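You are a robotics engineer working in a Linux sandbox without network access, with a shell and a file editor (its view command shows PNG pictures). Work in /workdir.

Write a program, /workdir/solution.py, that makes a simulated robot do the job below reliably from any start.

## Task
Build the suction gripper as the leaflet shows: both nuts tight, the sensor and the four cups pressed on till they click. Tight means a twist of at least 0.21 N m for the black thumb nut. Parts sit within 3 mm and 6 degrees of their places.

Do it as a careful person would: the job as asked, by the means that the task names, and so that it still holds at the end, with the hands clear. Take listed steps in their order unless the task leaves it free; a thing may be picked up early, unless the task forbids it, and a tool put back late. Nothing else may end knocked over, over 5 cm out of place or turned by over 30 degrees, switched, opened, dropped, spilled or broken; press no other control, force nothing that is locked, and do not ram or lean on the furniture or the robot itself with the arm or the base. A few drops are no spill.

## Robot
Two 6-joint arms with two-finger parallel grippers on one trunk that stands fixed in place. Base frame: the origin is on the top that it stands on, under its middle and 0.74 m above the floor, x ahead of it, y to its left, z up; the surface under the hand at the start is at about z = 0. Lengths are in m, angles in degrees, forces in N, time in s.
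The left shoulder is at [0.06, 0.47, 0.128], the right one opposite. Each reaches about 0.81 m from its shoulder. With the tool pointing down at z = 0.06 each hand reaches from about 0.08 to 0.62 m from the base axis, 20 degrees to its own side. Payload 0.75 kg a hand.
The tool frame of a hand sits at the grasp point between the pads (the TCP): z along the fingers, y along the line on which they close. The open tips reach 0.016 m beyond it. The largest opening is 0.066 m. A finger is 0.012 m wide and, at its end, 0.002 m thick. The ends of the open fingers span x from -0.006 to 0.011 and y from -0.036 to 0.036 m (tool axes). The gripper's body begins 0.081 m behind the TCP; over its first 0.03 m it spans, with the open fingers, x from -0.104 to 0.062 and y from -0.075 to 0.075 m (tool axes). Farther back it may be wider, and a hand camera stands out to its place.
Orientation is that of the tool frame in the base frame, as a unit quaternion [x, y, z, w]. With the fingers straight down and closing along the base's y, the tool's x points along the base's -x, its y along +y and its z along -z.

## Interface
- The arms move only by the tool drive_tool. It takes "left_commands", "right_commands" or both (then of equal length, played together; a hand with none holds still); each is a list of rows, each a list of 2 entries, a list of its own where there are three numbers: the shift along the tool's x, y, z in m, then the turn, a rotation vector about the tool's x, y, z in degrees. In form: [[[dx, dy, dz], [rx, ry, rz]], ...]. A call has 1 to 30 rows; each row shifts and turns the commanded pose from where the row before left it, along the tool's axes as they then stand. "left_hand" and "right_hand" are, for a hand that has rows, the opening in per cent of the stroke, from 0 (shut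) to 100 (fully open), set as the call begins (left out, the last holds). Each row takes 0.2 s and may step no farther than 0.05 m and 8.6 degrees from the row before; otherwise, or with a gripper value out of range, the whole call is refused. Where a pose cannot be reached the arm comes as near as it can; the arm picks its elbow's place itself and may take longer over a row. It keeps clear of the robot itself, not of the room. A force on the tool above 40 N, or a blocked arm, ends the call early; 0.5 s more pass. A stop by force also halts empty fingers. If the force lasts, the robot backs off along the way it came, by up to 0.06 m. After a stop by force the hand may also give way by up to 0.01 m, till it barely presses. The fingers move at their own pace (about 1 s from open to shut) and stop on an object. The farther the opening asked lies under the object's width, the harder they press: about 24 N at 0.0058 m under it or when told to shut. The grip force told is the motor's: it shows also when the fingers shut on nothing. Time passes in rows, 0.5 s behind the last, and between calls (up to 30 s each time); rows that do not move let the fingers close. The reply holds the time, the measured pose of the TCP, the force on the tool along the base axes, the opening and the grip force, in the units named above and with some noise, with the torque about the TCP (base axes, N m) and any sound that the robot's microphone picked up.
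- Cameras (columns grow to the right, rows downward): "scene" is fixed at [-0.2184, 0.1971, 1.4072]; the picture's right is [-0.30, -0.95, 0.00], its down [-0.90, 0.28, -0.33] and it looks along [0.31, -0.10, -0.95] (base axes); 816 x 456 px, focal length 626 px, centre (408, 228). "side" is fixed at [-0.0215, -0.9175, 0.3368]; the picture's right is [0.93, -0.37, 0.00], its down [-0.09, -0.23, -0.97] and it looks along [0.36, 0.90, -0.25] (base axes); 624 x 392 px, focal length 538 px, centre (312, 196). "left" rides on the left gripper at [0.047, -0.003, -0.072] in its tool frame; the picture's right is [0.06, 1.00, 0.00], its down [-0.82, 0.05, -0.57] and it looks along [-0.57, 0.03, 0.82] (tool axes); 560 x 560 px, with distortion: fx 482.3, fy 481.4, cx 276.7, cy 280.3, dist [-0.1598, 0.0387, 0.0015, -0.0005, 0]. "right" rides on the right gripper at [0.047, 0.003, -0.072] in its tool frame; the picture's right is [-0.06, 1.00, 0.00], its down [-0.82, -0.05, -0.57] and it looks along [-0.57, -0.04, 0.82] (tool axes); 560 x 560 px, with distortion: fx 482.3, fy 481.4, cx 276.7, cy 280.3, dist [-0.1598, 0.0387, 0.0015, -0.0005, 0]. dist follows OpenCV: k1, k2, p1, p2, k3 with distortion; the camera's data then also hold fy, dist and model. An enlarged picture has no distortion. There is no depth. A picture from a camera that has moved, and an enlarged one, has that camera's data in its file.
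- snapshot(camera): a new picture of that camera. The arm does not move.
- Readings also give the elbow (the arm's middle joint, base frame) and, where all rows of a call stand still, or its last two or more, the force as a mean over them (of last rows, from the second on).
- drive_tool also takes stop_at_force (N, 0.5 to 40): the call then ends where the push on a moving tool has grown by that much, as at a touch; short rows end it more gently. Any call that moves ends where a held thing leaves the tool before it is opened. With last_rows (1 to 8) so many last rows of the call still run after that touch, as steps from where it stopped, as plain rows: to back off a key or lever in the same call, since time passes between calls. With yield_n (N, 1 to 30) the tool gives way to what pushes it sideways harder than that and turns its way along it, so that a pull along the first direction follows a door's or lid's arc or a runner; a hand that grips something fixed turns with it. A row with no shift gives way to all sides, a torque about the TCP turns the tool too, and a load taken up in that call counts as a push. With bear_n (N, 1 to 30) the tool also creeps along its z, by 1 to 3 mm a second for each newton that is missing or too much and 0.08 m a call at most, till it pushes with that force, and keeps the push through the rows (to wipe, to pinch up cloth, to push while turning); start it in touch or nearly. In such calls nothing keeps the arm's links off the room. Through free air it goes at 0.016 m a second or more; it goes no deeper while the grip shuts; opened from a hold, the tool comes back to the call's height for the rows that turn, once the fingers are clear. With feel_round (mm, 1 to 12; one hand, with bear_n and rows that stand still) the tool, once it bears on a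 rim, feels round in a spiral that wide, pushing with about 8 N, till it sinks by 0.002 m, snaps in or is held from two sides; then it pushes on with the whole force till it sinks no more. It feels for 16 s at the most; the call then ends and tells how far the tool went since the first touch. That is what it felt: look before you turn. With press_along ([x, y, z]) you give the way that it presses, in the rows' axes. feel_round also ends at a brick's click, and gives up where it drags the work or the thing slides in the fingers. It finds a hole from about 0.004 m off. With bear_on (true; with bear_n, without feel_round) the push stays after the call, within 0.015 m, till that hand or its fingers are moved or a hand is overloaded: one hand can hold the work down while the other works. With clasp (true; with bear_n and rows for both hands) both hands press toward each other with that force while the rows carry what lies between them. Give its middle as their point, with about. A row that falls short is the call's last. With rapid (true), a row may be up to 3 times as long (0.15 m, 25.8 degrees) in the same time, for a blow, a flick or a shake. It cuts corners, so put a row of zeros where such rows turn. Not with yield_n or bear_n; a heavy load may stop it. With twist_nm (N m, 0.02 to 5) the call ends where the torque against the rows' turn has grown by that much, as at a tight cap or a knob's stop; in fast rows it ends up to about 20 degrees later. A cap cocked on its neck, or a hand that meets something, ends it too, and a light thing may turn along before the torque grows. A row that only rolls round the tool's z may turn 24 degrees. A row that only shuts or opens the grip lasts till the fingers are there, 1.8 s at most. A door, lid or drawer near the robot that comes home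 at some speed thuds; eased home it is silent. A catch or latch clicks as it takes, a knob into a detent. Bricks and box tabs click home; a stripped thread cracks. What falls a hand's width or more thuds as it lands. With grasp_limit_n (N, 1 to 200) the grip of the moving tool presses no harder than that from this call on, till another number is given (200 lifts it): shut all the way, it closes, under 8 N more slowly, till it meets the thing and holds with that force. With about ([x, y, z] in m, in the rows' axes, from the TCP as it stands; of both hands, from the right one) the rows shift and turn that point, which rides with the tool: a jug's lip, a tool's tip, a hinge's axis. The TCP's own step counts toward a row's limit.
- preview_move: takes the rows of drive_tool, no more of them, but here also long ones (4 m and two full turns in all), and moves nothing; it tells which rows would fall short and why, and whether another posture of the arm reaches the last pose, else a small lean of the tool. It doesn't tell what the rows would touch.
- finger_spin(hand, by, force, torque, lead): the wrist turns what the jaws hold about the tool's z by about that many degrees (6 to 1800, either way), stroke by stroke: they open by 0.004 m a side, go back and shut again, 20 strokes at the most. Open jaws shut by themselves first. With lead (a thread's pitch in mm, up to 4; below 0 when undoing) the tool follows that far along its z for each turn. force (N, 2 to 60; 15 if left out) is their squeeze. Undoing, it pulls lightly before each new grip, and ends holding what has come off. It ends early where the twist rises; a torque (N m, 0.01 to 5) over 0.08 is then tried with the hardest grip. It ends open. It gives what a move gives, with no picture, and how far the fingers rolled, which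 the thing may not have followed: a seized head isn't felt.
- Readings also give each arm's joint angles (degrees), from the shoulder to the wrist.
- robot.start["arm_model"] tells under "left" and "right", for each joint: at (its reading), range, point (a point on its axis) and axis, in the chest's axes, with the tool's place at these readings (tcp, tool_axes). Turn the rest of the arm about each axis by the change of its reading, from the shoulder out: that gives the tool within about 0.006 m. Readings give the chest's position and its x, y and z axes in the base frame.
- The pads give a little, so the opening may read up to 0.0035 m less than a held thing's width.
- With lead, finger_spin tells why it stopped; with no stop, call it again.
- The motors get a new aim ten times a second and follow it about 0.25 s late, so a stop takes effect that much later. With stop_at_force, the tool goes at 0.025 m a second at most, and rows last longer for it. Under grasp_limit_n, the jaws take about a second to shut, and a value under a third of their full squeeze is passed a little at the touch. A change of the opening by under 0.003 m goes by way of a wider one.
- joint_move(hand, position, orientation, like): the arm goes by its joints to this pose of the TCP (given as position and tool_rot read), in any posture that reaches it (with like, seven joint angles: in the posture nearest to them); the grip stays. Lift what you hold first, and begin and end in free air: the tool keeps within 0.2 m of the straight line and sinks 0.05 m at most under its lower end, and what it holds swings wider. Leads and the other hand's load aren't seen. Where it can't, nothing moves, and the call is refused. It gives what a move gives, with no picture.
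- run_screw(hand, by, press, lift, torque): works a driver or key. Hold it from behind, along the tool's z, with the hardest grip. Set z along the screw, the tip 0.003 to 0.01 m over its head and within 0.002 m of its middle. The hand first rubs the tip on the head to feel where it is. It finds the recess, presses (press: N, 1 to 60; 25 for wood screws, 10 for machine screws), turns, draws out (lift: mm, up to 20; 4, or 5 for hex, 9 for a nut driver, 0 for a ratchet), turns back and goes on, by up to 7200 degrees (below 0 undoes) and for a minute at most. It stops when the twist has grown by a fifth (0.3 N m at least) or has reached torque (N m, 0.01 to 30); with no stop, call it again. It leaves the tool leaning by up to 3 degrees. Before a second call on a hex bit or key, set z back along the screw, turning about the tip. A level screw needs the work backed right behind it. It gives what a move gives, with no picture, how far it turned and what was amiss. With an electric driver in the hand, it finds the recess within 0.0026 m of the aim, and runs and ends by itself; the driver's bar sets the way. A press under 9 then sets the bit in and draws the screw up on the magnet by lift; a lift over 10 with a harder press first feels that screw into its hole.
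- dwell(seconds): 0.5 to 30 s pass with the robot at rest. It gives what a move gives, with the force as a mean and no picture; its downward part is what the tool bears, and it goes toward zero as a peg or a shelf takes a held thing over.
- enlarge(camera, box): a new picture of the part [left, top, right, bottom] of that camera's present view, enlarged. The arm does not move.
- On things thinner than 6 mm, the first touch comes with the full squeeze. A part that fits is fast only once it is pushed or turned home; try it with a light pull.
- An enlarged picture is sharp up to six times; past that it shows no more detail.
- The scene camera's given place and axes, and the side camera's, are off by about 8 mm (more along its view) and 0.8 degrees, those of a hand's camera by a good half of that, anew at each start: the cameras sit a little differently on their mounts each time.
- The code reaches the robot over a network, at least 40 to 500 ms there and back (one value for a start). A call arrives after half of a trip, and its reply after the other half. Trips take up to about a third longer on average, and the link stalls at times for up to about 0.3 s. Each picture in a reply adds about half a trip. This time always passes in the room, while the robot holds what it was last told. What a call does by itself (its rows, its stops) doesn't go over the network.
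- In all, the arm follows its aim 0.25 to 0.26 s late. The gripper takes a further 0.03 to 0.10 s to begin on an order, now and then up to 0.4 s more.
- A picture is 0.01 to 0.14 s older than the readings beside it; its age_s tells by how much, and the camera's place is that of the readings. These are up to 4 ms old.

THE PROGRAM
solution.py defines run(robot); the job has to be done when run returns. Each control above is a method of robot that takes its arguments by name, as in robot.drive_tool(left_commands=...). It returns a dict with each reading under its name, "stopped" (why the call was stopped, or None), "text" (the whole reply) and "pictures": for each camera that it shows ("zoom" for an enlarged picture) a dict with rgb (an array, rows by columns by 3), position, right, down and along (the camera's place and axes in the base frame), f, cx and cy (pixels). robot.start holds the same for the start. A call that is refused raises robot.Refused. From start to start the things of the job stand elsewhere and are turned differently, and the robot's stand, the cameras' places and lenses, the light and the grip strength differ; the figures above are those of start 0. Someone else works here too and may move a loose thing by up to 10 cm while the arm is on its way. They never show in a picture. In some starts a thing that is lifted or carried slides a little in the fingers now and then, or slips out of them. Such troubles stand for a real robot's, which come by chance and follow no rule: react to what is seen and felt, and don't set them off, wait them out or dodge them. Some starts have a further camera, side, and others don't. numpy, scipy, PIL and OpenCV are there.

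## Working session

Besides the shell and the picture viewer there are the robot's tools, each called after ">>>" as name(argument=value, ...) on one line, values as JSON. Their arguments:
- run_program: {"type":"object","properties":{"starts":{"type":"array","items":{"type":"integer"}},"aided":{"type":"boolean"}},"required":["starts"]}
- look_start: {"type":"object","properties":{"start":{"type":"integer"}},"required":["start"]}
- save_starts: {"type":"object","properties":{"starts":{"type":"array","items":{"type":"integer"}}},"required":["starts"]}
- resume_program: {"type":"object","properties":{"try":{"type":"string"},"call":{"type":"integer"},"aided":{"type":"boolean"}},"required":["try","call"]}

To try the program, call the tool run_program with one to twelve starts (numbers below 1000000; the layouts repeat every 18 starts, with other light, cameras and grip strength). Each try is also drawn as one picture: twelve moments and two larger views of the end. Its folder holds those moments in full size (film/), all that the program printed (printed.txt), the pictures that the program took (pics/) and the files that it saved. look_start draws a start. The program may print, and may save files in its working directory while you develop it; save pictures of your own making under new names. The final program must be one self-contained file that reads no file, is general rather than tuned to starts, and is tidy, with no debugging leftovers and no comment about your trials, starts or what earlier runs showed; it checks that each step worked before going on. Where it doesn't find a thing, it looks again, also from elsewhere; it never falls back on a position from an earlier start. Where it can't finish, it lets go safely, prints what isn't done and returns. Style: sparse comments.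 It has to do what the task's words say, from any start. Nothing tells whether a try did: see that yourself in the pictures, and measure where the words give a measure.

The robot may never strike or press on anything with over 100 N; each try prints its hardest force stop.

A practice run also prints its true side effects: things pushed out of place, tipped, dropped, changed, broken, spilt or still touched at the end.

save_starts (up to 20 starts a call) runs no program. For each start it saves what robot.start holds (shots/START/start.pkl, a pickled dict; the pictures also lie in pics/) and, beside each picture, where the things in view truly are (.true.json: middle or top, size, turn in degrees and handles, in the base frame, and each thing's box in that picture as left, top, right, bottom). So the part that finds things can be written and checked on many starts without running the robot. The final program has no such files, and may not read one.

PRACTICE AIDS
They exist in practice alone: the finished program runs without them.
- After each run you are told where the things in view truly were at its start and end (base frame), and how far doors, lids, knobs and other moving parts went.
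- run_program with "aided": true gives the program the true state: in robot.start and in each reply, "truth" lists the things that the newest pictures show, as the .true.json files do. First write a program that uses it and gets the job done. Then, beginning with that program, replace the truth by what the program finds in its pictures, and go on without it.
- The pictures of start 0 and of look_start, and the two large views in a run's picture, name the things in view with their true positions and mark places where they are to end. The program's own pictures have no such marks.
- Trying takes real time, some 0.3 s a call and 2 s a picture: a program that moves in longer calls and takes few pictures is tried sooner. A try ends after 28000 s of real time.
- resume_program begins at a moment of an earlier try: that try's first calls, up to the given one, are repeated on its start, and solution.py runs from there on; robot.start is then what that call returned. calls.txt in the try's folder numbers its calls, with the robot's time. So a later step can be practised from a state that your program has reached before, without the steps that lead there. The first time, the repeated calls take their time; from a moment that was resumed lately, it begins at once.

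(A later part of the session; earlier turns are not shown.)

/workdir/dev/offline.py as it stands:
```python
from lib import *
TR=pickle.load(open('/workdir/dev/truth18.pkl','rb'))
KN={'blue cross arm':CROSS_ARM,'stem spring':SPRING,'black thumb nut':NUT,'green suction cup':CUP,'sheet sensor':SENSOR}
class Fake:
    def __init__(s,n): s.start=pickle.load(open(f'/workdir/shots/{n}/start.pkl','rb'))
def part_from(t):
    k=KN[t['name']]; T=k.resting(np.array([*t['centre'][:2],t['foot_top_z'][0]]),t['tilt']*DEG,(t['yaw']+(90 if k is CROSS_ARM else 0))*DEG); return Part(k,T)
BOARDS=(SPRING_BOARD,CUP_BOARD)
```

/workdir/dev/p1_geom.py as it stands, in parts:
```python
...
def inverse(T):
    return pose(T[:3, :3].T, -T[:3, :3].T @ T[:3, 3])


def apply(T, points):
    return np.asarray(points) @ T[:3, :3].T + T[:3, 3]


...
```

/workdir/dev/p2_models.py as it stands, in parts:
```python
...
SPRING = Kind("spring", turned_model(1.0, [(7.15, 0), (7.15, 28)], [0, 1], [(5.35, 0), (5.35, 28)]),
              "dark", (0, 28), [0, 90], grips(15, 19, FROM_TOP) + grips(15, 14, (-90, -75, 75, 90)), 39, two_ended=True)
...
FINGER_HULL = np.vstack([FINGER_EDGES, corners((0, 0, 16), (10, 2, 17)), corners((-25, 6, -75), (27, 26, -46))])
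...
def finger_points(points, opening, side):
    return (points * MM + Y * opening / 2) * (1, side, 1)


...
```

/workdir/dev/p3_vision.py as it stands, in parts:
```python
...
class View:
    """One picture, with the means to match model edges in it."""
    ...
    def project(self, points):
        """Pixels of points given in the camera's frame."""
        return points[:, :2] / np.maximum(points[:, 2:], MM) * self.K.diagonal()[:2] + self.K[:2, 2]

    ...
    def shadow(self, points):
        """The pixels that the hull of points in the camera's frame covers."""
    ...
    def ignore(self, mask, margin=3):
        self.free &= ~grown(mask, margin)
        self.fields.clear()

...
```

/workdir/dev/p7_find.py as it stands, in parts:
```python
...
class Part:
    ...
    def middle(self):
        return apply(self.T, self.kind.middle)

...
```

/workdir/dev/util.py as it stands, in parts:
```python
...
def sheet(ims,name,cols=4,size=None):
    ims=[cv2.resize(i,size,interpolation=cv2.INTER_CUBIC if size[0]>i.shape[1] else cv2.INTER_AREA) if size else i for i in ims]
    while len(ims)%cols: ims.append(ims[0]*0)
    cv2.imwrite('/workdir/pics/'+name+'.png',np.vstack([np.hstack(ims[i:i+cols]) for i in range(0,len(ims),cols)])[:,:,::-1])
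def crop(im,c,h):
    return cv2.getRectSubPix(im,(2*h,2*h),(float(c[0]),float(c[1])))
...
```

```bash
cd /workdir/dev; cat lg.sh lib.py t_knob.py sh.py; ls ../runs/ | tr '\n' ' '; grep -n "=====" ../runs/021_start12/log.txt ../runs/021_start8/log.txt ../runs/021_start11/log.txt | cut -c1-110
```

```text
#!/bin/bash
# lg.sh run from to [width]: compact log
awk -v a=$2 -v b=$3 '$1+0>=a && $1+0<=b' /workdir/runs/$1/log.txt | grep -v "   plan\|= fetch\| fetch \|  grasp \|  inspect\|= inspect True\|= grasp True" | awk '{t=$1; $1=""; if ($0 ~ /=====|!!|heard|stopped/) print "@" t $0; else print}' | sed 's/in hand True/ih/; s/ lean / l/g; s/observe/ob/; s/stroke/sk/; s/settle/se/; s/,True)/)/; s/stopped stopped in row/stop/; s/ way 1.0//; s/(left hand)\|(right hand)//; s/it sank and bears.*/sank/' | tr '\n' ';' | sed 's/@[0-9.]* =====/\n&/g; s/  */ /g; s/\[ /[/g; s/ \]/]/g' | cut -c1-${4:-3000}; echo
import os
os.environ['OMP_NUM_THREADS']='1'; os.environ['OPENBLAS_NUM_THREADS']='1'
import glob,pickle,time,sys,json
for _f in sorted(glob.glob('/workdir/dev/p[0-9]_*.py')): exec(compile(open(_f).read(),_f,'exec'))
cv2.setNumThreads(1)
from util import sheet,crop,plot
np.set_printoptions(suppress=True,linewidth=200,precision=2)
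def draw(v,items,scale=1,img=None,col=(255,0,0),blockers=None):
    img=cv2.resize(v.rgb,None,fx=scale,fy=scale,interpolation=cv2.INTER_CUBIC) if img is None else img
    for model,T in items:
        P,t=v.visible(model,T,blockers)
        if len(P):
            for u in (v.project(apply(T,P))+0.5)*scale-0.5: cv2.circle(img,tuple(int(a) for a in (u*16).round()),12 if scale<2 else 16,col,-1,cv2.LINE_AA,4)
    return img
U6=np.repeat([MM,DEG],3)
from lib import *
import pickle,glob,json
from PIL import Image
def knob_model():
    m = Model(1.2)
    m.lathe([(15, 10), (15, 22)], rings=[], sides=12)
    m.ring(4.3, 22)
    rim = 15 * circle(24)[1::2]
    for (a, b), z in itertools.product(zip(rim, np.roll(rim, 1, 0)), (10, 22)):
        m.line(a + z * Z, b + z * Z)
    return m
KNOB=knob_model()
for s in (5,6,8):
    V=pickle.load(open(f'/workdir/runs/018_start{s}/views.pkl','rb'))
    fs=[f for f in sorted(glob.glob(f'/workdir/runs/018_start{s}/pics/*.png')) if f.endswith(('left.png','right.png')) and '/000_' not in f]
    assert len(fs)==len(V),(len(fs),len(V))
    for f,v in zip(fs,V):
        n=[t for t in v['truth'] if 'nut' in t['name'] and t['centre'][2]>0.06]
        if not n or v['held'] or not 0.038<v['opening']<0.045: continue
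        j=json.load(open(f[:-4]+'.json')); j=j.get('camera',j) if isinstance(j.get('camera'),dict) else j
        j['rgb']=np.array(Image.open(f).convert('RGB')); view=View(j); view.camera=v['camera']
        for side in (-1, 1):
            hull = apply(inverse(v['mount']), finger_points(FINGER_HULL, v['opening'], side))
            view.ignore(view.shadow(np.vstack([np.linspace(a, b, 12) for a, b in itertools.combinations(hull, 2)])))
        tool=v['camera']@inverse(v['mount']); p=apply(tool,(0,0,.011)); T=shift(p[0],p[1],n[0]['centre'][2]-.011)
        m=fit_on_table(view,NUT.model,T,Solids(),2.5,0.1)
        ms=[fit_on_table(view,KNOB,pose(about_z(a*DEG),m.T[:3,3]),Solids(),0.7,5) for a in (0,10,20)]
        k=max(ms,key=lambda m:m.score)
        print(s,v['clock'],f"{m.support:.2f}",[f"{x.support:.2f}" for x in ms],'phase err %.1f'%wrap(bearing(k.T[:3,0])/DEG-n[0]['yaw'],30),'rel tool %.0f'%wrap((bearing(k.T[:3,0])-bearing(tool[:3,0]))/DEG,30),((k.T-m.T)[:3,3]*1e3).round(1),round(k.T[2,3]*1e3+11,1),n[0]['centre'][2])
import sys,glob,cv2
from util import sheet
# sh.py run cols size pattern...
run,cols,size=sys.argv[1],int(sys.argv[2]),int(sys.argv[3]); fs=[f for p in sys.argv[4:] for f in sorted(glob.glob(f'/workdir/runs/{run}/{p}'))]
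ims=[]
for f in fs:
    im=cv2.imread(f)[:,:,::-1]; im=cv2.resize(im,(size,size*im.shape[0]//im.shape[1]),interpolation=cv2.INTER_AREA).copy(); cv2.putText(im,f.split('/')[-1][:-4],(3,14),0,0.5,(255,255,255),1); ims.append(im)
h=max(i.shape[0] for i in ims); ims=[cv2.copyMakeBorder(i,0,h-i.shape[0],0,0,0) for i in ims]
sheet(ims,'a',min(cols,len(ims)))
002_start0 003_start0 004_start0 004_start2 005_start0 006_start0 006_start12 006_start14 006_start15 006_start16 006_start6 007_start0 007_start12 008_start0 009_start0 010_start0 011_start0 012_start0 013_start0 014_start0 015_start0 016_start0 017_start19 017_start20 017_start21 017_start22 017_start23 017_start25 017_start27 017_start28 017_start29 017_start31 017_start34 017_start35 018_start5 018_start6 018_start8 019_start5 020_start5 021_start11 021_start12 021_start5 021_start6 021_start8 021_start9 022_start5 ../runs/021_start12/log.txt:11: 207.2  ===== seat:cross arm[-70.   0.] call 68
../runs/021_start12/log.txt:38: 271.8  ===== seat:cross arm[70.  0.] call 96
../runs/021_start12/log.txt:66: 337.8  ===== seat:thumb nut[-70.   0.] call 128
../runs/021_start12/log.txt:152: 644.8  ===== seat:thumb nut[70.  0.] call 290
../runs/021_start12/log.txt:228: 910.2  ===== seat:sensor[0. 0.] call 447
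../runs/021_start12/log.txt:268:1007.5  ===== seat:spring[-70. -70.] call 505
../runs/021_start12/log.txt:306:1118.9  ===== seat:spring[-71.  70.] call 567
../runs/021_start12/log.txt:344:1227.7  ===== seat:spring[ 72. -69.] call 625
../runs/021_start12/log.txt:382:1334.3  ===== seat:spring[68. 71.] call 688
../runs/021_start12/log.txt:409:1400.3  ===== seat:cup[68. 71.] call 722
../runs/021_start12/log.txt:459:1551.5  ===== seat:cup[ 72. -69.] call 797
../runs/021_start12/log.txt:498:1640.0  ===== seat:cup[-71.  70.] call 843
../runs/021_start12/log.txt:538:1725.5  ===== seat:cup[-70. -70.] call 889
../runs/021_start8/log.txt:11: 198.5  ===== seat:cross arm[70.  0.] call 73
../runs/021_start8/log.txt:42: 265.0  ===== seat:cross arm[-70.   0.] call 113
../runs/021_start8/log.txt:69: 327.9  ===== seat:thumb nut[-70.   0.] call 145
../runs/021_start8/log.txt:159: 610.7  ===== seat:thumb nut[70.  0.] call 302
../runs/021_start8/log.txt:245: 875.3  ===== seat:sensor[0. 0.] call 451
../runs/021_start8/log.txt:285: 962.0  ===== seat:spring[-70. -70.] call 509
../runs/021_start8/log.txt:330:1090.7  ===== seat:spring[ 70. -70.] call 560
../runs/021_start11/log.txt:11: 167.0  ===== seat:cross arm[-70.   0.] call 64
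../runs/021_start11/log.txt:38: 235.9  ===== seat:cross arm[70.  0.] call 96
../runs/021_start11/log.txt:65: 291.4  ===== seat:thumb nut[-70.   0.] call 127
../runs/021_start11/log.txt:155: 572.7  ===== seat:thumb nut[70.  0.] call 283
../runs/021_start11/log.txt:297: 868.0  ===== seat:sensor[0. 0.] call 493
../runs/021_start11/log.txt:326: 929.5  ===== seat:spring[-69. -70.] call 534
../runs/021_start11/log.txt:398:1108.3  ===== seat:spring[-69.  70.] call 617
../runs/021_start11/log.txt:532:1424.2  ===== seat:spring[ 71. -69.] call 765
```

```bash
cd /workdir/dev; ./lg.sh 021_start12 1007 1400 6000; cat util.py | head -40
```

```text
@1007.5 ===== seat:spring[-70. -70.] call 505; = plan (spring@[326. 268. 26.] l2, <left grip -30 cost 0.2 tilt 28 at [335. 273. 40.] l2>, None) 3s; = plan (spring@[327. 267. 26.] l1, <left grip -30 cost 0.3 tilt 30 at [336. 273. 40.] l1>, None) 1s; ih M(0.59,141,10,) [2.9 -2.1 2.3 1.2 -0.7 0.8]; held 12.9 [-4. 2.7 1.5 -8. -1. 1.7]; fit left seat:spring[-70. -70.]; ih M(0.62,130,2,) [-0.3 -1. 1.3 1.4 1. 1.2]; ob M(0.54,208,9); sk [-2.7 -1.1 20.6] l5.0; se [0.5 0.6 12.9] l5.0; ih M(0.49,82,0,) [0.2 -0. -0.1 0.3 0.2 0.1]; ob M(0.54,185,3); sk [0.3 -0. 12.1] l5.3; se [0. -0.4 4.7] l5.7; sk [-1.3 -2. 4.6] l6.1; sk [-1.7 -3.2 38.1] l9.2; sk [-1.6 -1.4 24.3] l5.1; se [1.1 -0. 13.3] l5.2; ih M(0.51,82,0,) [0.1 -0. -0.1 0.1 0.1 0.]; ob M(0.56,179,2); sk [-1.3 -1.2 14.] l5.4; se [0. -0.1 3.4] l5.6; sk [-1.2 -0.6 2.5] l5.6;@1099.5 stop 3 : sank; feel_round [-2.1 -0.2 -25.7] l6.8; ih M(0.60,92,0,) [-0.4 -0. 0.6 -0.1 -0.1 -0.1]; sk [-2.2 -0.5 -26.8] l6.5; review seat:spring[-70. -70.]; ob M(0.56,734,3); measure [0.9 1.9 1.1 -1. -3.5 0.];
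@1118.9 ===== seat:spring[-71. 70.] call 567; = plan (spring@[390. 285. 13.] l3, <left grip -10 cost 0.1 tilt 7 at [396. 283. 30.] l3>, None) 3s; = plan (spring@[390. 285. 13.] l1, <left grip -10 cost 0.1 tilt 9 at [397. 283. 29.] l1>, None) 2s; ih M(0.52,159,13,) [-1.1 -4.5 2.7 2.9 0.5 1.]; held 13.4 [-2.1 -0.2 3.2 -0.1 -0.8 0.8]; fit left seat:spring[-71. 70.]; ih M(0.49,159,0,) [0.1 0.1 -0.3 -0.2 0. -0.]; ob M(0.46,694,3); sk [1.5 0.2 18.8] l5.1; se [-0.3 -1.7 14.5] l5.6; ih M(0.49,159,0,) [0.3 0.2 -0.2 -0.4 0.2 -0.1]; ob M(0.47,620,1); sk [0.5 -1.3 7.6] l4.3; se [0.4 -0.2 3.] l4.0; sk [-0.5 -2.9 1.8] l4.4; sk [0.2 -3.9 27.9] l7.2; sk [-1.2 1. 19.2] l4.7; se [-0.4 -0.4 15.1] l5.1; ih M(0.50,159,0,) [-0.1 -0.1 0.2 0.1 0.1 0.]; ob M(0.49,624,1); sk [-1.5 -1.6 11.1] l5.3; se [0.1 0.3 4.8] l4.9; sk [-0.5 -2.4 -0.9] l5.0;@1208.0 stop 3 : sank; feel_round [1.2 -2.6 -26.6] l4.9; ih M(0.55,156,7,) [-1.4 0.1 -2.3 -0.4 -9. -0.1]; sk [1.2 -1.5 -27.6] l0.9; review seat:spring[-71. 70.]; ob M(0.49,693,1); measure [0.9 -0.8 1. 1. -3.1 0.];
@1227.7 ===== seat:spring[72. -69.] call 625; = plan (spring@[160. 334. 13.] l1, <left grip -30 cost 0.3 tilt 29 at [166. 326. 27.] l1>, None) 2s; = plan (spring@[159. 332. 12.] l2, <left grip -30 cost 0.3 tilt 28 at [164. 324. 26.] l2>, None) 2s; ih M(0.49,79,4,) [0.3 -1.1 0.2 -0.7 0.2 -0.6]; held 13.3 [2.4 1.2 1.4 -2. 3.5 -1.5]; fit left seat:spring[72. -69.]; ih M(0.56,79,0,) [-0.3 0. 0.3 -0.1 0.2 -0.]; ob M(0.54,439,4); sk [-2.6 -0.8 18.6] l5.0; se [0.1 1.6 14.6] l4.9; ih M(0.54,81,0,) [0.2 0.1 0.8 -0.2 1. -0.1]; ob M(0.53,386,3); sk [-1.6 -1.5 7.7] l4.8; se [-1. -0.4 6.] l4.5; sk [-1.4 -2.1 1.] l4.5; sk [-2.1 -4.1 28.1] l7.3; sk [-0.5 -1.5 19.7] l5.5; se [-1.9 -0.4 14.7] l6.8; ih M(0.69,145,0,) [0.2 -0.1 0.1 0.2 0.6 0.]; ob M(0.53,403,2); sk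 [-0.5 -2.9 11.1] l6.6; se [-1.1 -0.8 6.6] l7.7; sk [-0.5 -1.4 -0.3] l7.4;@1316.3 stop 3 : sank; feel_round [-1.1 -1.4 -24.3] l7.7; ih M(0.54,89,0,) [0.5 -0.3 0.1 0.4 0.3 0.2]; sk [-1. -2.1 -26.4] l7.6; review seat:spring[72. -69.]; ob M(0.60,250,9); measure [0.2 2. 1.4 -1.2 -0.8 0.];
@1334.3 ===== seat:spring[68. 71.] call 688; = plan (spring@[216. 249. 14.] l2, <left grip -10 cost 0.7 tilt 9 at [216. 243. 31.] l2>, None) 2s; = plan (spring@[217. 247. 13.] l1, <left grip -10 cost 0.7 tilt 10 at [217. 241. 30.] l1>, None) 2s; ih M(0.43,159,1,) [-0.3 0.7 1.2 -1.2 0. -0.2]; held 13.2 [0. -0.2 2.1 0.3 0.2 -0.5]; fit left seat:spring[68. 71.]; ih M(0.48,158,0,) [-0.2 0.3 0.5 -0.7 -0. -0.1]; ob M(0.53,376,5); sk [-0.4 -1.2 16.2] l6.2; se [0.5 0.1 13.] l6.4; ih M(0.45,159,0,) [0.1 -0.1 -0.1 0.2 0.1 0.]; ob M(0.47,341,11); sk [-1.6 -0.4 5.1] l5.5; se [-0.3 -0.1 4.5] l5.4; sk [-0.2 -0.6 -4.7] l4.4; sk [2.1 -2.2 -33.4] l1.7; review seat:spring[68. 71.]; ob M(0.55,1075,6); measure [0.4 -1.4 0.4 -0.4 0.9 -0.];

import numpy as np, cv2, pickle
def proj(p,P):
    P=np.atleast_2d(P)-p['position']
    X=np.stack([P@p['right'],P@p['down'],P@p['along']],1)
    x=X[:,0]/X[:,2]; y=X[:,1]/X[:,2]
    if 'dist' in p:
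        k1,k2,p1,p2,k3=p['dist']; r=x*x+y*y; s=1+k1*r+k2*r*r
        x,y=x*s+2*p1*x*y+p2*(r+2*x*x),y*s+p1*(r+2*y*y)+2*p2*x*y
    return np.stack([p['f']*x+p['cx'],p.get('fy',p['f'])*y+p['cy']],1)
def sheet(ims,name,cols=4,size=None):
    ims=[cv2.resize(i,size,interpolation=cv2.INTER_CUBIC if size[0]>i.shape[1] else cv2.INTER_AREA) if size else i for i in ims]
    while len(ims)%cols: ims.append(ims[0]*0)
    cv2.imwrite('/workdir/pics/'+name+'.png',np.vstack([np.hstack(ims[i:i+cols]) for i in range(0,len(ims),cols)])[:,:,::-1])
def crop(im,c,h):
    return cv2.getRectSubPix(im,(2*h,2*h),(float(c[0]),float(c[1])))
COL=[(220,0,0),(0,150,0),(0,0,230),(0,170,190),(190,0,190),(0,0,0),(230,140,0),(120,120,120)]
def plot(series,title='',w=260,h=220,line=False):
    im=np.full((h,w,3),255,np.uint8); xs=np.concatenate([np.ravel(s[0]) for s in series]); ys=np.concatenate([np.ravel(s[1]) for s in series])
    x0,x1,y0,y1=xs.min(),xs.max()+1e-9,ys.min(),ys.max()+1e-9
    f=lambda x,y:(int(8+(x-x0)/(x1-x0)*(w-16)),int(h-16-(y-y0)/(y1-y0)*(h-34)))
    if x0<0<x1: cv2.line(im,f(0,y0),f(0,y1),(200,200,200))
    if y0<0<y1: cv2.line(im,f(x0,0),f(x1,0),(200,200,200))
    for i,s in enumerate(series):
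        pts=[f(x,y) for x,y in zip(s[0],s[1])]
        if line and len(pts)>1: cv2.polylines(im,[np.array(pts)],False,COL[i%8],1,cv2.LINE_AA)
        for p in pts: cv2.circle(im,p,1 if line else 2,COL[i%8],-1)
    cv2.putText(im,f'{title} y[{y0:.2f},{y1:.2f}]',(2,12),0,0.4,(0,0,0),1,cv2.LINE_AA); cv2.putText(im,f'x[{x0:.2f},{x1:.2f}]',(2,h-3),0,0.4,(0,0,0),1,cv2.LINE_AA); cv2.rectangle(im,(0,0),(w-1,h-1),(0,0,0))
    return im
```

```bash
cd /workdir/dev; cat > lv.py <<'E'
from lib import *
from PIL import Image
def load(run):
    V=pickle.load(open(f'/workdir/runs/{run}/views.pkl','rb'))
    fs=[f for f in glob.glob(f'/workdir/runs/{run}/pics/*.png') if f.endswith(('left.png','right.png')) and '/000_' not in f]
    fs.sort(key=lambda f:int(f.split('/')[-1].split('_')[0]))
    if len(fs)!=len(V): print('count',run,len(fs),len(V))
    for f,v in zip(fs,V): v['file']=f
    return V[:len(fs)]
def getview(v):
    f=v['file']; j=json.load(open(f[:-4]+'.json')); j=j.get('camera',j) if isinstance(j.get('camera'),dict) else j
    j['rgb']=np.array(Image.open(f).convert('RGB')); view=View(j); view.camera=v['camera']; return view
def maskf(view,v):
    for side in (-1, 1):
        hull = apply(inverse(v['mount']), finger_points(FINGER_HULL, v['opening'], side))
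        view.ignore(view.shadow(np.vstack([np.linspace(a, b, 12) for a, b in itertools.combinations(hull, 2)])))
E
cat > t1.py <<'E'
from lv import *
ims=[]
for run in ('021_start12','021_start8','021_start11','021_start9'):
    V=[v for v in load(run) if v['held'] and v['held'][0]=='spring']
    print(run,len(V),[round(v['clock']) for v in V][:30])
    for v in V[:12:2] if run!='021_start8' else V[:6]:
        view=getview(v); T=inverse(v['mount'])@v['held'][1]
        c=view.project(apply(T,SPRING.middle[None]))[0]
        im=crop(view.rgb,c,100); im=cv2.resize(im,None,fx=1.3,fy=1.3,interpolation=cv2.INTER_CUBIC)
        cv2.putText(im,f"{run[9:]} {v['clock']:.0f}",(3,14),0,0.5,(255,0,0),1); ims.append(im)
sheet(ims,'a',6)
E
python3 t1.py
```

```text
021_start12 18 [1048, 1053, 1067, 1085, 1100, 1158, 1166, 1175, 1192, 1208, 1260, 1267, 1273, 1298, 1316, 1366, 1370, 1379]
021_start8 20 [1029, 1046, 1052, 1119, 1132, 1184, 1191, 1239, 1247, 1252, 1323, 1329, 1333, 1398, 1406, 1416, 1465, 1472, 1478, 1630]
021_start11 25 [977, 984, 989, 1060, 1071, 1075, 1173, 1178, 1186, 1316, 1323, 1327, 1343, 1359, 1367, 1381, 1392, 1449, 1455, 1462, 1474, 1632, 1638, 1647, 1662]
021_start9 24 [1036, 1045, 1052, 1123, 1129, 1134, 1147, 1166, 1173, 1195, 1246, 1255, 1260, 1277, 1292, 1299, 1315, 1323, 1339, 1382, 1390, 1397, 1413, 1429]
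```

View /workdir/pics/a.png

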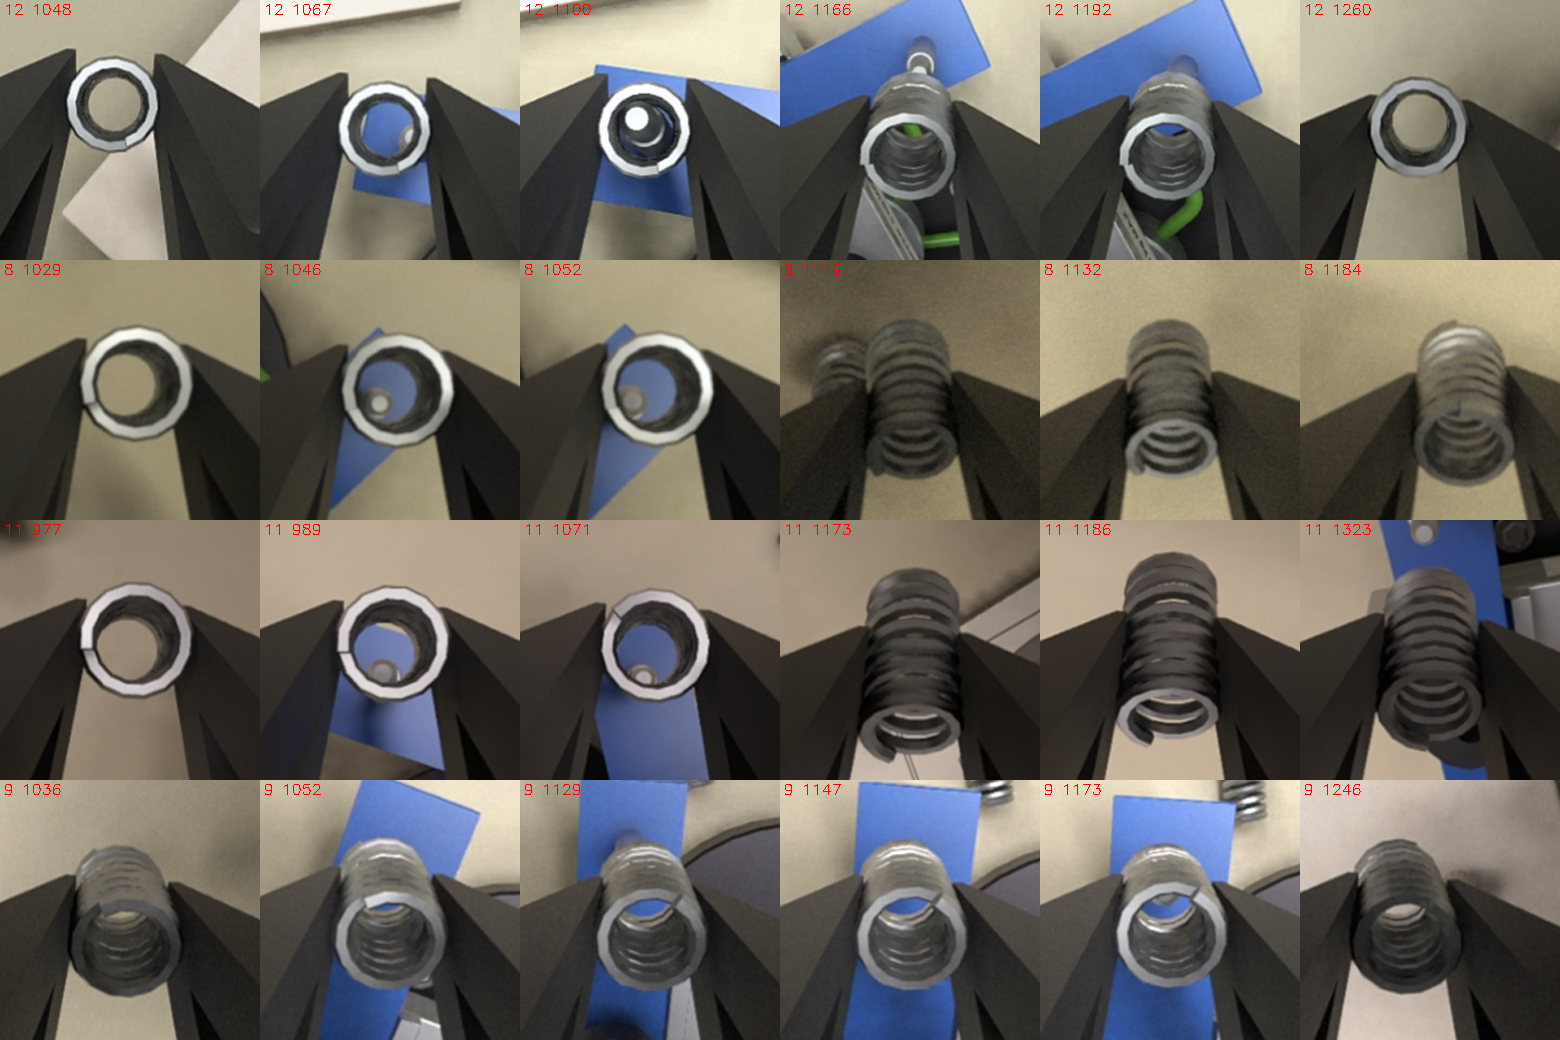

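```bash
cd /workdir/dev; ./lg.sh 021_start8 962 1340 5000; echo; ./lg.sh 021_start11 929 1200 4000
```

```text
@962.0 ===== seat:spring[-70. -70.] call 509; = plan (spring@[215. 65. 13.] l1, <right grip 10 cost 0.3 tilt 11 at [216. 66. 32.] l1>, None) 4s; = plan (spring@[214. 65. 14.] l0, <right grip 10 cost 0.3 tilt 10 at [216. 66. 32.] l0>, None) 2s; = grasp False 1s; = plan (spring@[248. 72. 14.] l0, <right grip 10 cost 0.4 tilt 10 at [249. 73. 32.] l0>, None) 4s; = plan (spring@[248. 72. 14.] l1, <right grip 10 cost 0.4 tilt 11 at [250. 73. 32.] l1>, None) 2s; = grasp False 1s; = plan (spring@[453. 402. 14.] l1, <left grip -30 cost 0.3 tilt 29 at [458. 393. 28.] l1>, None) 4s; = plan (spring@[454. 403. 13.] l1, <left grip -30 cost 0.2 tilt 29 at [461. 410. 27.] l1>, None) 1s; ih M(0.61,144,0,) [1. -0.2 0.6 -0. 1. 0.1]; held 12.9 [-0.1 -0.1 1.1 1. -0. 0.1]; fit left seat:spring[-70. -70.]; ih M(0.61,140,0,) [-0.3 0.1 0.1 -0.3 -0.2 0.]; ob M(0.54,288,1); sk [2.6 -0.4 19.1] l4.6; se [0.9 -0.5 14.6] l4.7; ih M(0.63,143,0,) [-0.1 -0. 0. 0.1 -0.2 0.1]; ob M(0.57,171,1); sk [0.8 -0.6 4.3] l3.8; se [0.5 1.1 3.9] l3.6; sk [0.3 -2.5 -2.5] l3.9; sk [2.7 -4. -13.6] l3.4; review seat:spring[-70. -70.]; ob M(0.41,1088,26); measure [-0.4 0.7 3.3 3.3 -1.3 -0.]; ob M(0.47,637,19); measure [-0.1 0.9 0.8 0.7 0.4 0.];
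@1090.7 ===== seat:spring[70. -70.] call 560; = plan (spring@[214. 64. 14.] l1, <right grip 10 cost 0.3 tilt 9 at [216. 66. 32.] l1>, None) 4s; = plan (spring@[214. 64. 14.] l0, <right grip 10 cost 0.3 tilt 10 at [216. 65. 32.] l0>, None) 2s; in hand False M(0.28,159,0,) [0. 0. 0. 0. 0. 0.];@1119.3 !! grasp Trouble('it has shifted in the fingers') ['grasp:1800', 'check_hold:1820']; recover seat:spring[70. -70.]; set_aside right; put <right grip 10 cost 0.1 tilt 11 at [425. -427. 34.] l0>; ih M(0.35,160,2,) [-3. -0.2 1.5 0.3 -4.8 -0.1]; find_body; ob M(0.48,1152,15); = plan (spring@[425. -425. 14.] l0, <right grip 0 cost 0.1 tilt 0 at [430. -425. 31.] l0>, None) 3s; = plan (spring@[427. -420. 13.] l2, <right grip 0 cost 0.1 tilt 2 at [430. -418. 31.] l2>, None) 1s; in hand False M(0.28,144,17,) [0. 0. 0. 0. 0. 0.];@1183.9 !! grasp Trouble('it has shifted in the fingers') ['grasp:1800', 'check_hold:1820']; recover seat:spring[70. -70.]; set_aside right; put <right grip 0 cost 0.1 tilt 4 at [495. -445. 31.] l0>; in hand False M(0.27,159,22,) [0. 0. 0. 0. 0. 0.]; find_body; ob M(0.48,1165,8); = plan (spring@[500. -450. 14.] l0, <right grip 0 cost 0.0 tilt 0 at [501. -454. 32.] l0>, None) 2s; = plan (spring@[495. -448. 13.] l1, <right grip 0 cost 0.0 tilt 1 at [499. -450. 31.] l1>, None) 1s; ih M(0.31,156,21,) [-2.2 5.2 3.8 -2.2 0.3 -1.1]; held 13.7 [-3.8 -0.9 3.9 1.4 -1.4 -2.4]; fit right seat:spring[70. -70.]; ih M(0.34,157,0,) [-0.2 0.2 0.5 -0.1 0.1 -0.]; ob M(0.45,405,5); sk [0.8 0.7 15.9] l6.9; se [1.6 0.5 14.6] l7.1; ih M(0.36,159,1,) [-0.3 -0. 1.2 0.5 0.9 -0.1]; ob M(0.45,333,2); sk [0.9 1.2 4.9] l6.1; se [-0.2 0. 5.] l5.9; sk [0. 0.6 -6.1] l4.6; sk [2.8 -1.7 -26.9] l2.0;@1265.4 heard thud; review seat:spring[70. -70.]; ob M(0.46,621,13); measure None; ob M(0.38,1037,6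); measure None; ob M(0.49,199,5); measure None;@1281.2 !! review Trouble('it is not in its seat') ['review:1954']; recover seat:spring[70. -70.]; find_body; ob M(0.48,1173,8); = plan (spring@[248. 72. 14.] l2, <right grip 10 cost 0.3 tilt 12 at [249. 73. 32.] l2>, None) 2s; = plan (spring@[252. 71. 13.] l1, <right grip 10 cost 0.3 tilt 11 at [252. 73. 32.] l1>, None) 1s; ih M(0.32,152,10,) [-1.3 -1.9 -2.2 0.2 -4.8 -0.3]; held 12.9 [-1.1 -0. -1.4 -0.5 -4.7 -0.4]; fit right seat:spring[70. -70.]; ih M(0.31,145,6,) [-3.6 0.7 5.6 -2. -26.1 -1.2]; ob M(0.40,503,14); sk [-0.7 1.2 14.7] l6.6; se [-0.7 1.2 14.7] l6.6; ih M(0.43,147,0,) [-0.3 0.1 0.5 -0.4 -0.1 -0.2]; ob M(0.39,336,7); sk [0.1 1.4 3.5] l5.4; se [0.3 0. 3.5] l5.2; sk [-0.1 0.6 -4.8] l4.1;



@929.5 ===== seat:spring[-69. -70.] call 534; = plan (spring@[470. 43. 13.] l1, <right grip 30 cost 0.6 tilt 30 at [469. 41. 31.] l1>, None) 3s; = plan (spring@[472. 43. 13.] l2, <right grip 30 cost 0.6 tilt 32 at [470. 41. 31.] l2>, None) 2s; = grasp False 1s; = plan (spring@[325. 412. 14.] l1, <left grip -30 cost 0.1 tilt 30 at [334. 409. 28.] l1>, None) 3s; = plan (spring@[328. 414. 13.] l1, <left grip -30 cost 0.1 tilt 29 at [338. 412. 27.] l1>, None) 1s; ih M(0.68,146,0,) [0.8 0.4 -0.1 -0.6 0. -0.4]; held 13.4 [0.4 0.5 -0.1 -0.5 -1.2 -0.7]; fit left seat:spring[-69. -70.]; ih M(0.70,146,0,) [-0.5 0.4 -0.2 -0.8 -0.6 -0.4]; ob M(0.51,277,5); sk [-0.8 -0.1 15.3] l4.1; se [-1.8 -0.2 14.4] l4.1; ih M(0.70,146,0,) [-0. 0.2 -0.1 -0.3 -0.2 -0.2]; ob M(0.57,194,3); sk [-1. -2.3 6.3] l3.7; se [0.8 -0.8 3.] l3.4; sk [0. -2.8 -2.] l3.7; sk [-0.1 -7.2 -4.] l4.5;@1006.5 heard thud; review seat:spring[-69. -70.]; ob M(0.49,910,4); measure None; ob M(0.47,1155,2); measure None; ob M(0.57,272,2); measure None;@1027.2 !! review Trouble('it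 is not in its seat') ['review:1954']; recover seat:spring[-69. -70.]; find_body; ob M(0.49,969,1); = plan (spring@[289. 390. 13.] l1, <left grip -30 cost 0.2 tilt 31 at [296. 383. 26.] l1>, None) 3s; = plan (spring@[289. 391. 13.] l1, <left grip -30 cost 0.2 tilt 30 at [296. 384. 27.] l1>, None) 1s; ih M(0.61,149,4,) [-0.1 1.3 0.5 -0.2 -0.7 0.2]; held 13.6 [-0.4 0.2 1.3 -0.1 -1.3 -0.2]; fit left seat:spring[-69. -70.]; ih M(0.69,148,0,) [-0.1 0.3 -0.3 -0.6 -0.2 -0.3]; ob M(0.59,153,4); sk [0.3 0. 15.8] l4.1; se [0.6 -0.4 14.9] l4.3; ih M(0.69,147,0,) [-0. 0.2 0. -0.4 -0. -0.2]; ob M(0.51,128,1); sk [0.5 -0.5 5.2] l3.7; se [0.1 0.4 4.1] l3.5; sk [0.1 -1.6 -2.7] l3.3; sk [-0.4 -0.8 -28.4] l1.5; review seat:spring[-69. -70.]; ob M(0.48,908,4); measure [0.3 1.6 3.4 -0.2 -4.1 0.]; ob M(0.46,1163,1); measure [0.8 0.7 1.3 -0.6 -0.2 -0.];
@1108.3 ===== seat:spring[-69. 70.] call 617; = plan (spring@[498. 325. 14.] l2, <left grip 10 cost 0.1 tilt 9 at [496. 323. 32.] l2>, None) 2s; = plan (spring@[502. 326. 14.] l1, <left grip 10 cost 0.1 tilt 10 at [503. 328. 32.] l1>, None) 1s; = grasp False 0s; = plan (spring@[502. 326. 14.] l1, <left grip 10 cost 0.1 tilt 10 at [503. 328. 32.] l1>, None) 2s; = plan (spring@[502. 326. 14.] l1, <left grip 10 cost 0.1 tilt 10 at [503. 328. 32.] l1>, None) 1s; = grasp False 0s; = plan (spring@[472. 43. 13.] l2, <left grip 20 cost 0.3 tilt 20 at [471. 43. 31.] l2>, None) 2s; = plan (spring@[472. 44. 14.] l1, <left grip 20 cost 0.2 tilt 21 at [472. 44. 32.] l1>, None) 2s; ih M(0.30,148,2,) [-2.8 0.7 0.4 -0.5 -0.5 0.1]; held 12.8 [-3.1 0.4 0.9 -0.4 -1. 0.1]; fit left seat:spring[-69. 70.]; in hand False M(0.27,145,1,) [0. 0. 0. 0. 0. 0.];@1177.9 !! sight Trouble('it has shifted in the fingers') ['sight:1847', 'check_hold:1820']; recover seat:spring[-69.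 70.]; set_aside left; put <left grip 20 cost 0.1 tilt 19 at [278. 151. 32.] l0>; ih M(0.34,150,0,) [0.2 0.1 -0.5 -0.2 -0.5 0.1]; find_body;
```

```bash
cd /workdir/dev; cat > t1.py <<'E'
from lv import *
ims=[]
for run,t in (('021_start11',1186),('021_start11',1173),('021_start9',1052),('021_start11',977),('021_start12',1192),('021_start8',1184)):
    V=[v for v in load(run) if v['held'] and abs(v['clock']-t)<1]
    v=V[0]
    view=getview(v); T=inverse(v['mount'])@v['held'][1]
    c=view.project(apply(T,SPRING.middle[None]))[0]
    im=crop(view.rgb,c,85); im=cv2.resize(im,None,fx=3,fy=3,interpolation=cv2.INTER_CUBIC)
    im=(255*(im/255.)**0.7).astype(np.uint8)
    cv2.putText(im,f"{run[9:]} {v['clock']:.0f}",(3,14),0,0.5,(255,0,0),1); ims.append(im)
sheet(ims,'a',3)
E
python3 t1.py
```

```text
(no output)
```

View /workdir/pics/a.png

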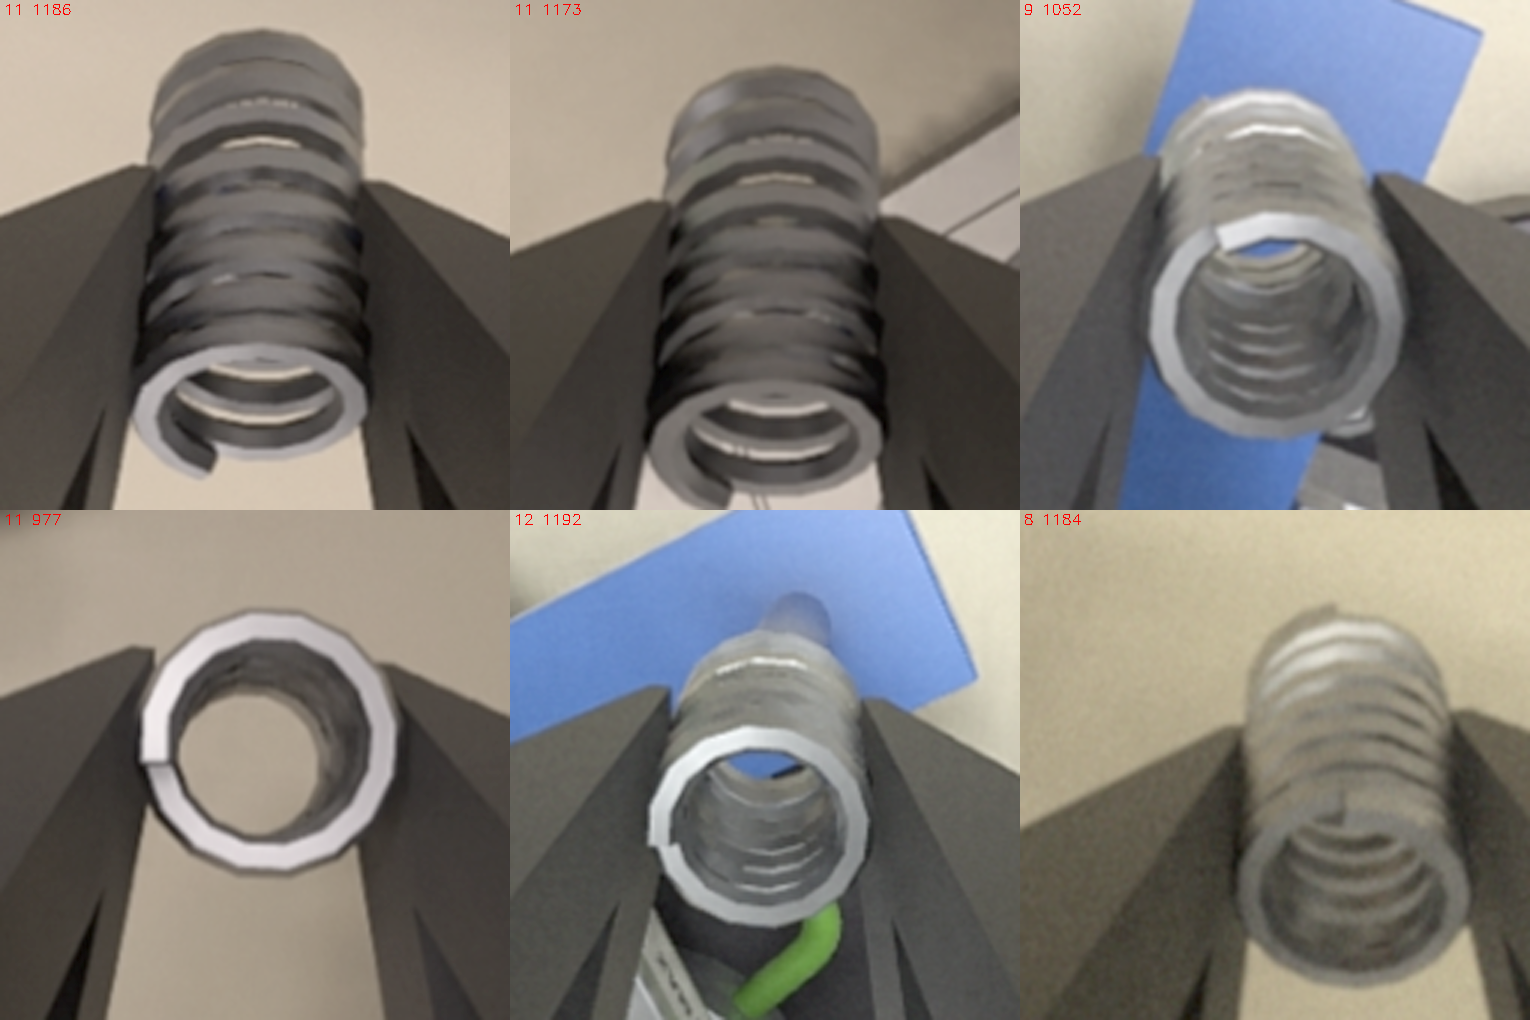

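```bash
cd /workdir/dev; cat x1.py; cut -c1-150 ../runs/022_start5/log.txt | head -90; cat t_plan.py; cat data.py | head -40
```

```text
def run(robot):
    D['robot']=spy=Spy(robot)
    state,_=Loader(open('/workdir/runs/018_start5/state_276.40.pkl','rb')).load()
    arm=state['arms'][0]; arm.read(robot.start); arm.aim=arm.lead(arm.q,0)
    def tr():
        return [(t['centre'],t['yaw']) for t in D['seen'] if 'body' in t['name'] or 'nut' in t['name'] and t['centre'][2]>.05]
    def nut():
        v=arm.view(); arm.mask_fingers(v); p=apply(arm.tool(),(0,0,.011))
        m=max((fit_on_table(v,KNOB,pose(about_z(a*DEG),(p[0],p[1],.0788)),Solids(),3,6) for a in (0,15)),key=lambda m:m.score)
        return apply(m.T,(0,0,.016)),m
    arm.rest(2,opening=0.046)
    for i in range(2):
        q=arm.q; t=D['clock']; arm.take_aim(arm.q); print('jm',round(D['clock']-t,1),(arm.q-q)/DEG*100)
    for i in range(11):
        p,m=nut(); T=arm.tool()
        print(round(arm.q[5]/DEG),'nut in tool',apply(inverse(T),p)/MM,'base off',(p-T[:3,3])[:2]/MM,'tool',T[:3,3]/MM,'nut',p/MM)
        if i<10: arm.roll(30*DEG)
    arm.roll(-300*DEG)
    for i in range(13):
        p,m=nut(); rel=wrap(bearing(arm.tool()[:3,0])-bearing(m.T[:3,0]),30*DEG)/DEG; a=tr()[-1][1]
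        arm.rest(3,opening=0,grasp_limit_n=200); o=arm.opening; arm.rest(2,opening=0.046); arm.view()
        print('rel %.0f'%rel,'abs %.0f'%(wrap(bearing(arm.tool()[:3,0])-a*DEG,np.pi)/DEG),'open %.1f'%(o/MM),'turned',tr()[-1][1]-a)
        arm.roll(5*DEG)
    job=Job.__new__(Job); job.__dict__.update(state)
    arm.roll(-150*DEG-arm.aim[5])
    for s in range(3):
        p,m=nut(); T=job.centre_on(arm,m.T,11*MM*Z,10*MM); arm.relax(3,opening=0,grasp_limit_n=200); out=[]
        for k in range(6):
            r=arm.roll(50*DEG,7*DEG,twist_nm=0.12); out.append('%.2f/%.1f'%(arm.twist,arm.opening/MM))
            if r['stopped'] or abs(arm.twist)>0.2: break
        arm.view(); print(T[:3,3]/MM,out,r['stopped'],tr())
        if k<5 or r['stopped']:
            for j in range(14):
                arm.roll(1.5*DEG); out.append('%.2f/%.1f'%(arm.twist,arm.opening/MM))
            arm.view(); print(out[k+1:],tr()); break
        arm.relax(2,opening=0.042); arm.roll(-300*DEG)
 492.1  nut [270.8  -0.   78.9] off [-0.4  0.  11.3] [([0.275, 0.073, 0.044], -89.0)]
 495.8  roll 50 twist 0.02 open 27.4 [270.   -0.2 100.4]
 497.9  roll 50 twist 0.04 open 27.0 [269.2  -0.1 100.2]
 500.1  roll 50 twist 0.06 open 27.0 [269.3   0.3 100.3]
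 502.2  roll 50 twist 0.06 open 27.0 [269.5   0.6  99.8]
 504.4  roll 50 twist 0.05 open 27.0 [270.    0.6 100.1]
 506.6  roll 50 twist 0.06 open 27.0 [269.8   0.4  99.9]
 513.1  nut [270.5  -0.1  77.8] off [ 0.4  0.  11. ] [([0.275, 0.073, 0.044], -89.0)]
 516.4  roll 50 twist 0.02 open 27.4 [269.9  -0.3  99.3]
 518.7  roll 50 twist 0.05 open 27.4 [269.1  -0.5  98.8]
 520.8  roll 50 twist 0.07 open 27.4 [268.7  -0.4  98.7]
 523.0  roll 50 twist 0.02 open 27.4 [268.7   0.4  98.5]
 525.1  roll 50 twist 0.07 open 27.0 [269.1   1.   98.4]
 527.3  roll 50 twist 0.03 open 27.0 [269.5   0.9  98.4]
 534.2  nut [270.5   0.   76.7] off [ 0.1  0.2 11.1] [([0.275, 0.073, 0.044], -89.0)]
 537.9  roll 50 twist 0.04 open 28.9 [270.   -0.2  98.5]
 540.2   stopped stopped in row 8 (left hand): the torque grew by the amount asked; the (-0.17, 0.02)
 540.2  roll 50 twist -0.17 open 28.9 [269.6  -0.5  98.4]
from t_find import *
for run in RUNS[:3]:
    c=prep(run); j=Job(Fake(0)); j.arms,j.calibration,j.leaflet=c.arms,c.calibration,c.leaflet
    j.boards=[(m,pose(about_z((true(c,n)[0]['yaw']+90)*DEG),np.r_[true(c,n)[0]['centre'][:2],0]+c.off)) for m,n in zip(BOARDS,('spring board','cup board'))]
    j.loose=[part_from(t) for t in c.truth if t['name'] in KN]
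    sh=lambda x:x and f"<{x.arm.name} {x.grip.angle/DEG:.0f} c{x.cost:.1f} tilt {180-lean(x.tool)/DEG:.0f} {(x.tool[:2,3]/MM).round()} lean {lean(x.tool@x.grip.G)/DEG:.0f}>"
    print('==',c.n,len(j.loose))
    for step in j.steps:
        while not all(s.done for s in step):
            stock=[p.middle() for p in j.loose if p.kind is step[0].kind]
            seat=max((s for s in step if not s.done),key=lambda s:np.linalg.norm(j.place(s)[:3,3]-np.mean(stock,0)))
            for _ in range(4):
                t0=time.time(); part,pick,drop=j.plan(seat,[p for p in j.loose if p.kind is seat.kind]); print(seat.kind.name,sh(pick),'->',sh(drop),f'{time.time()-t0:.1f}s',flush=True)
                if not drop: break
                part.T=drop.tool@drop.grip.G
            j.loose.remove(part); j.fill(seat); seat.done=True
from offline import *
RUNS=sorted(glob.glob('/workdir/runs/017_start*'))
def load(run):
    d=pickle.load(open(run+'/data.pkl','rb')); c=Cell(Fake(0)); c.calibration=C=Calibration(c.arms,np.zeros(3)); C.x,C.P=d['x'],d['P']; C.loosen(0,0); c.leaflet=d['leaflet']
    for a,m in zip(c.arms,d['mounts']): a.mount=m; a.errors=C.x[C.share(a)]
    c.log=d['log']; c.truth=list({(t['name'],round(t['centre'][0],2),round(t['centre'][1],2)):t for e in d['log'] for t in e['truth']}.values()); c.n=int(run.split('start')[1])
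    return c
def view_of(c,e):
    a=c.arms[e['arm']=='right']; a.q,a.opening=e['q'],e['opening']; v=View(e['pic']); v.camera=a.camera(); a.mask_fingers(v); return a,v
def true(c,name): return [t for t in c.truth if t['name']==name]
```

```bash
cd /workdir/runs; for r in 021_start*; do echo $r; cat $r/printed.txt | cut -c1-700; done; grep -n -B12 -m1 "no place to set" 021_start*/log.txt | cut -c1-200 | head -60
```

```text
021_start11
Stopped: spring: could not get hold of one
Not done: 2 x spring, 4 x cup
{'found13': 1, 'the nut is not tight': 1, 'it is not in its seat': 3, 'it has shifted in the fingers': 1, 'feel spring': 2, 'could not get hold of one': 6} cpu 1746
021_start12
Done.
{'found13': 1, 'feel sensor': 1, 'feel spring': 3, 'feel cup': 5} cpu 194
021_start5
Stopped: spring: the left arm did not arrive
The left hand is not parked: the left arm did not arrive
Not done: 2 x spring, 4 x cup
{'found13': 1, 'the nut is out of sight': 1, 'it has shifted in the fingers': 1, 'feel thumb nut': 1, 'feel sensor': 1, 'feel spring': 5, 'the left arm did not arrive': 9} cpu 166
021_start6
Stopped: thumb nut: no way to reach the nut
Not done: 1 x thumb nut, 1 x sensor, 4 x spring, 4 x cup
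{'found13': 1, 'feel thumb nut': 1, 'the nut is out of sight': 1, 'no way to reach the nut': 7} cpu 134
021_start8
Stopped: spring: no place to set it down
The right hand is not parked: no place to set it down
Not done: 3 x spring, 4 x cup
{'found13': 1, 'feel sensor': 1, 'it has shifted in the fingers': 2, 'it is not in its seat': 3, 'the body is not where it was': 1, 'no way to reach its seat': 1, 'no place to set it down': 2} cpu 284
021_start9
Stopped: spring: the left arm did not arrive
Not done: 1 x spring, 4 x cup
{'found13': 1, 'the nut is not tight': 2, 'it is not in its seat': 1, 'feel spring': 6, 'the left arm did not arrive': 5, 'the fingers did not close on i': 1, 'no free way for the left arm': 2} cpu 580
021_start8/log.txt-510-1607.0   = inspect True 8s
021_start8/log.txt-511-1607.0   plan seat:spring[ 70. -70.] (spring@[ 345. -243.   13.] lean 1)
021_start8/log.txt-512-1607.0   = plan (spring@[ 345. -243.   13.] lean 1, <right grip 10 cost 0.5 tilt 9 at [ 347. -242.   31.] lean 1 way 1.0>, None) 2s
021_start8/log.txt-513-1607.0    grasp spring@[ 345. -243.   13.] lean 1 <right grip 10 cost 0.5 tilt 9 at [ 347. -242.   31.] lean 1 way 1.0>
021_start8/log.txt-514-1629.7     in hand True M(0.42,159,23,) [-13.4   0.5 -19.8   0.1 -21.5   0.5]
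021_start8/log.txt-515-1629.7    = grasp True 1s
021_start8/log.txt-516-1629.7   held 12.9 [-11.5  -0.1 -20.1   0.4 -19.3   0.7]
021_start8/log.txt-517-1629.7  = fetch right 38s
021_start8/log.txt-518-1629.7  fit right seat:spring[ 70. -70.]
021_start8/log.txt-519-1629.7   !! fit Trouble('no way to reach its seat') ['fit:1855', 'cheapest:1677']
021_start8/log.txt-520-1629.7  recover seat:spring[ 70. -70.]
021_start8/log.txt-521-1632.1   set_aside right
021_start8/log.txt:522:1632.1    !! set_aside Trouble('no place to set it down') ['set_aside:1842']
```

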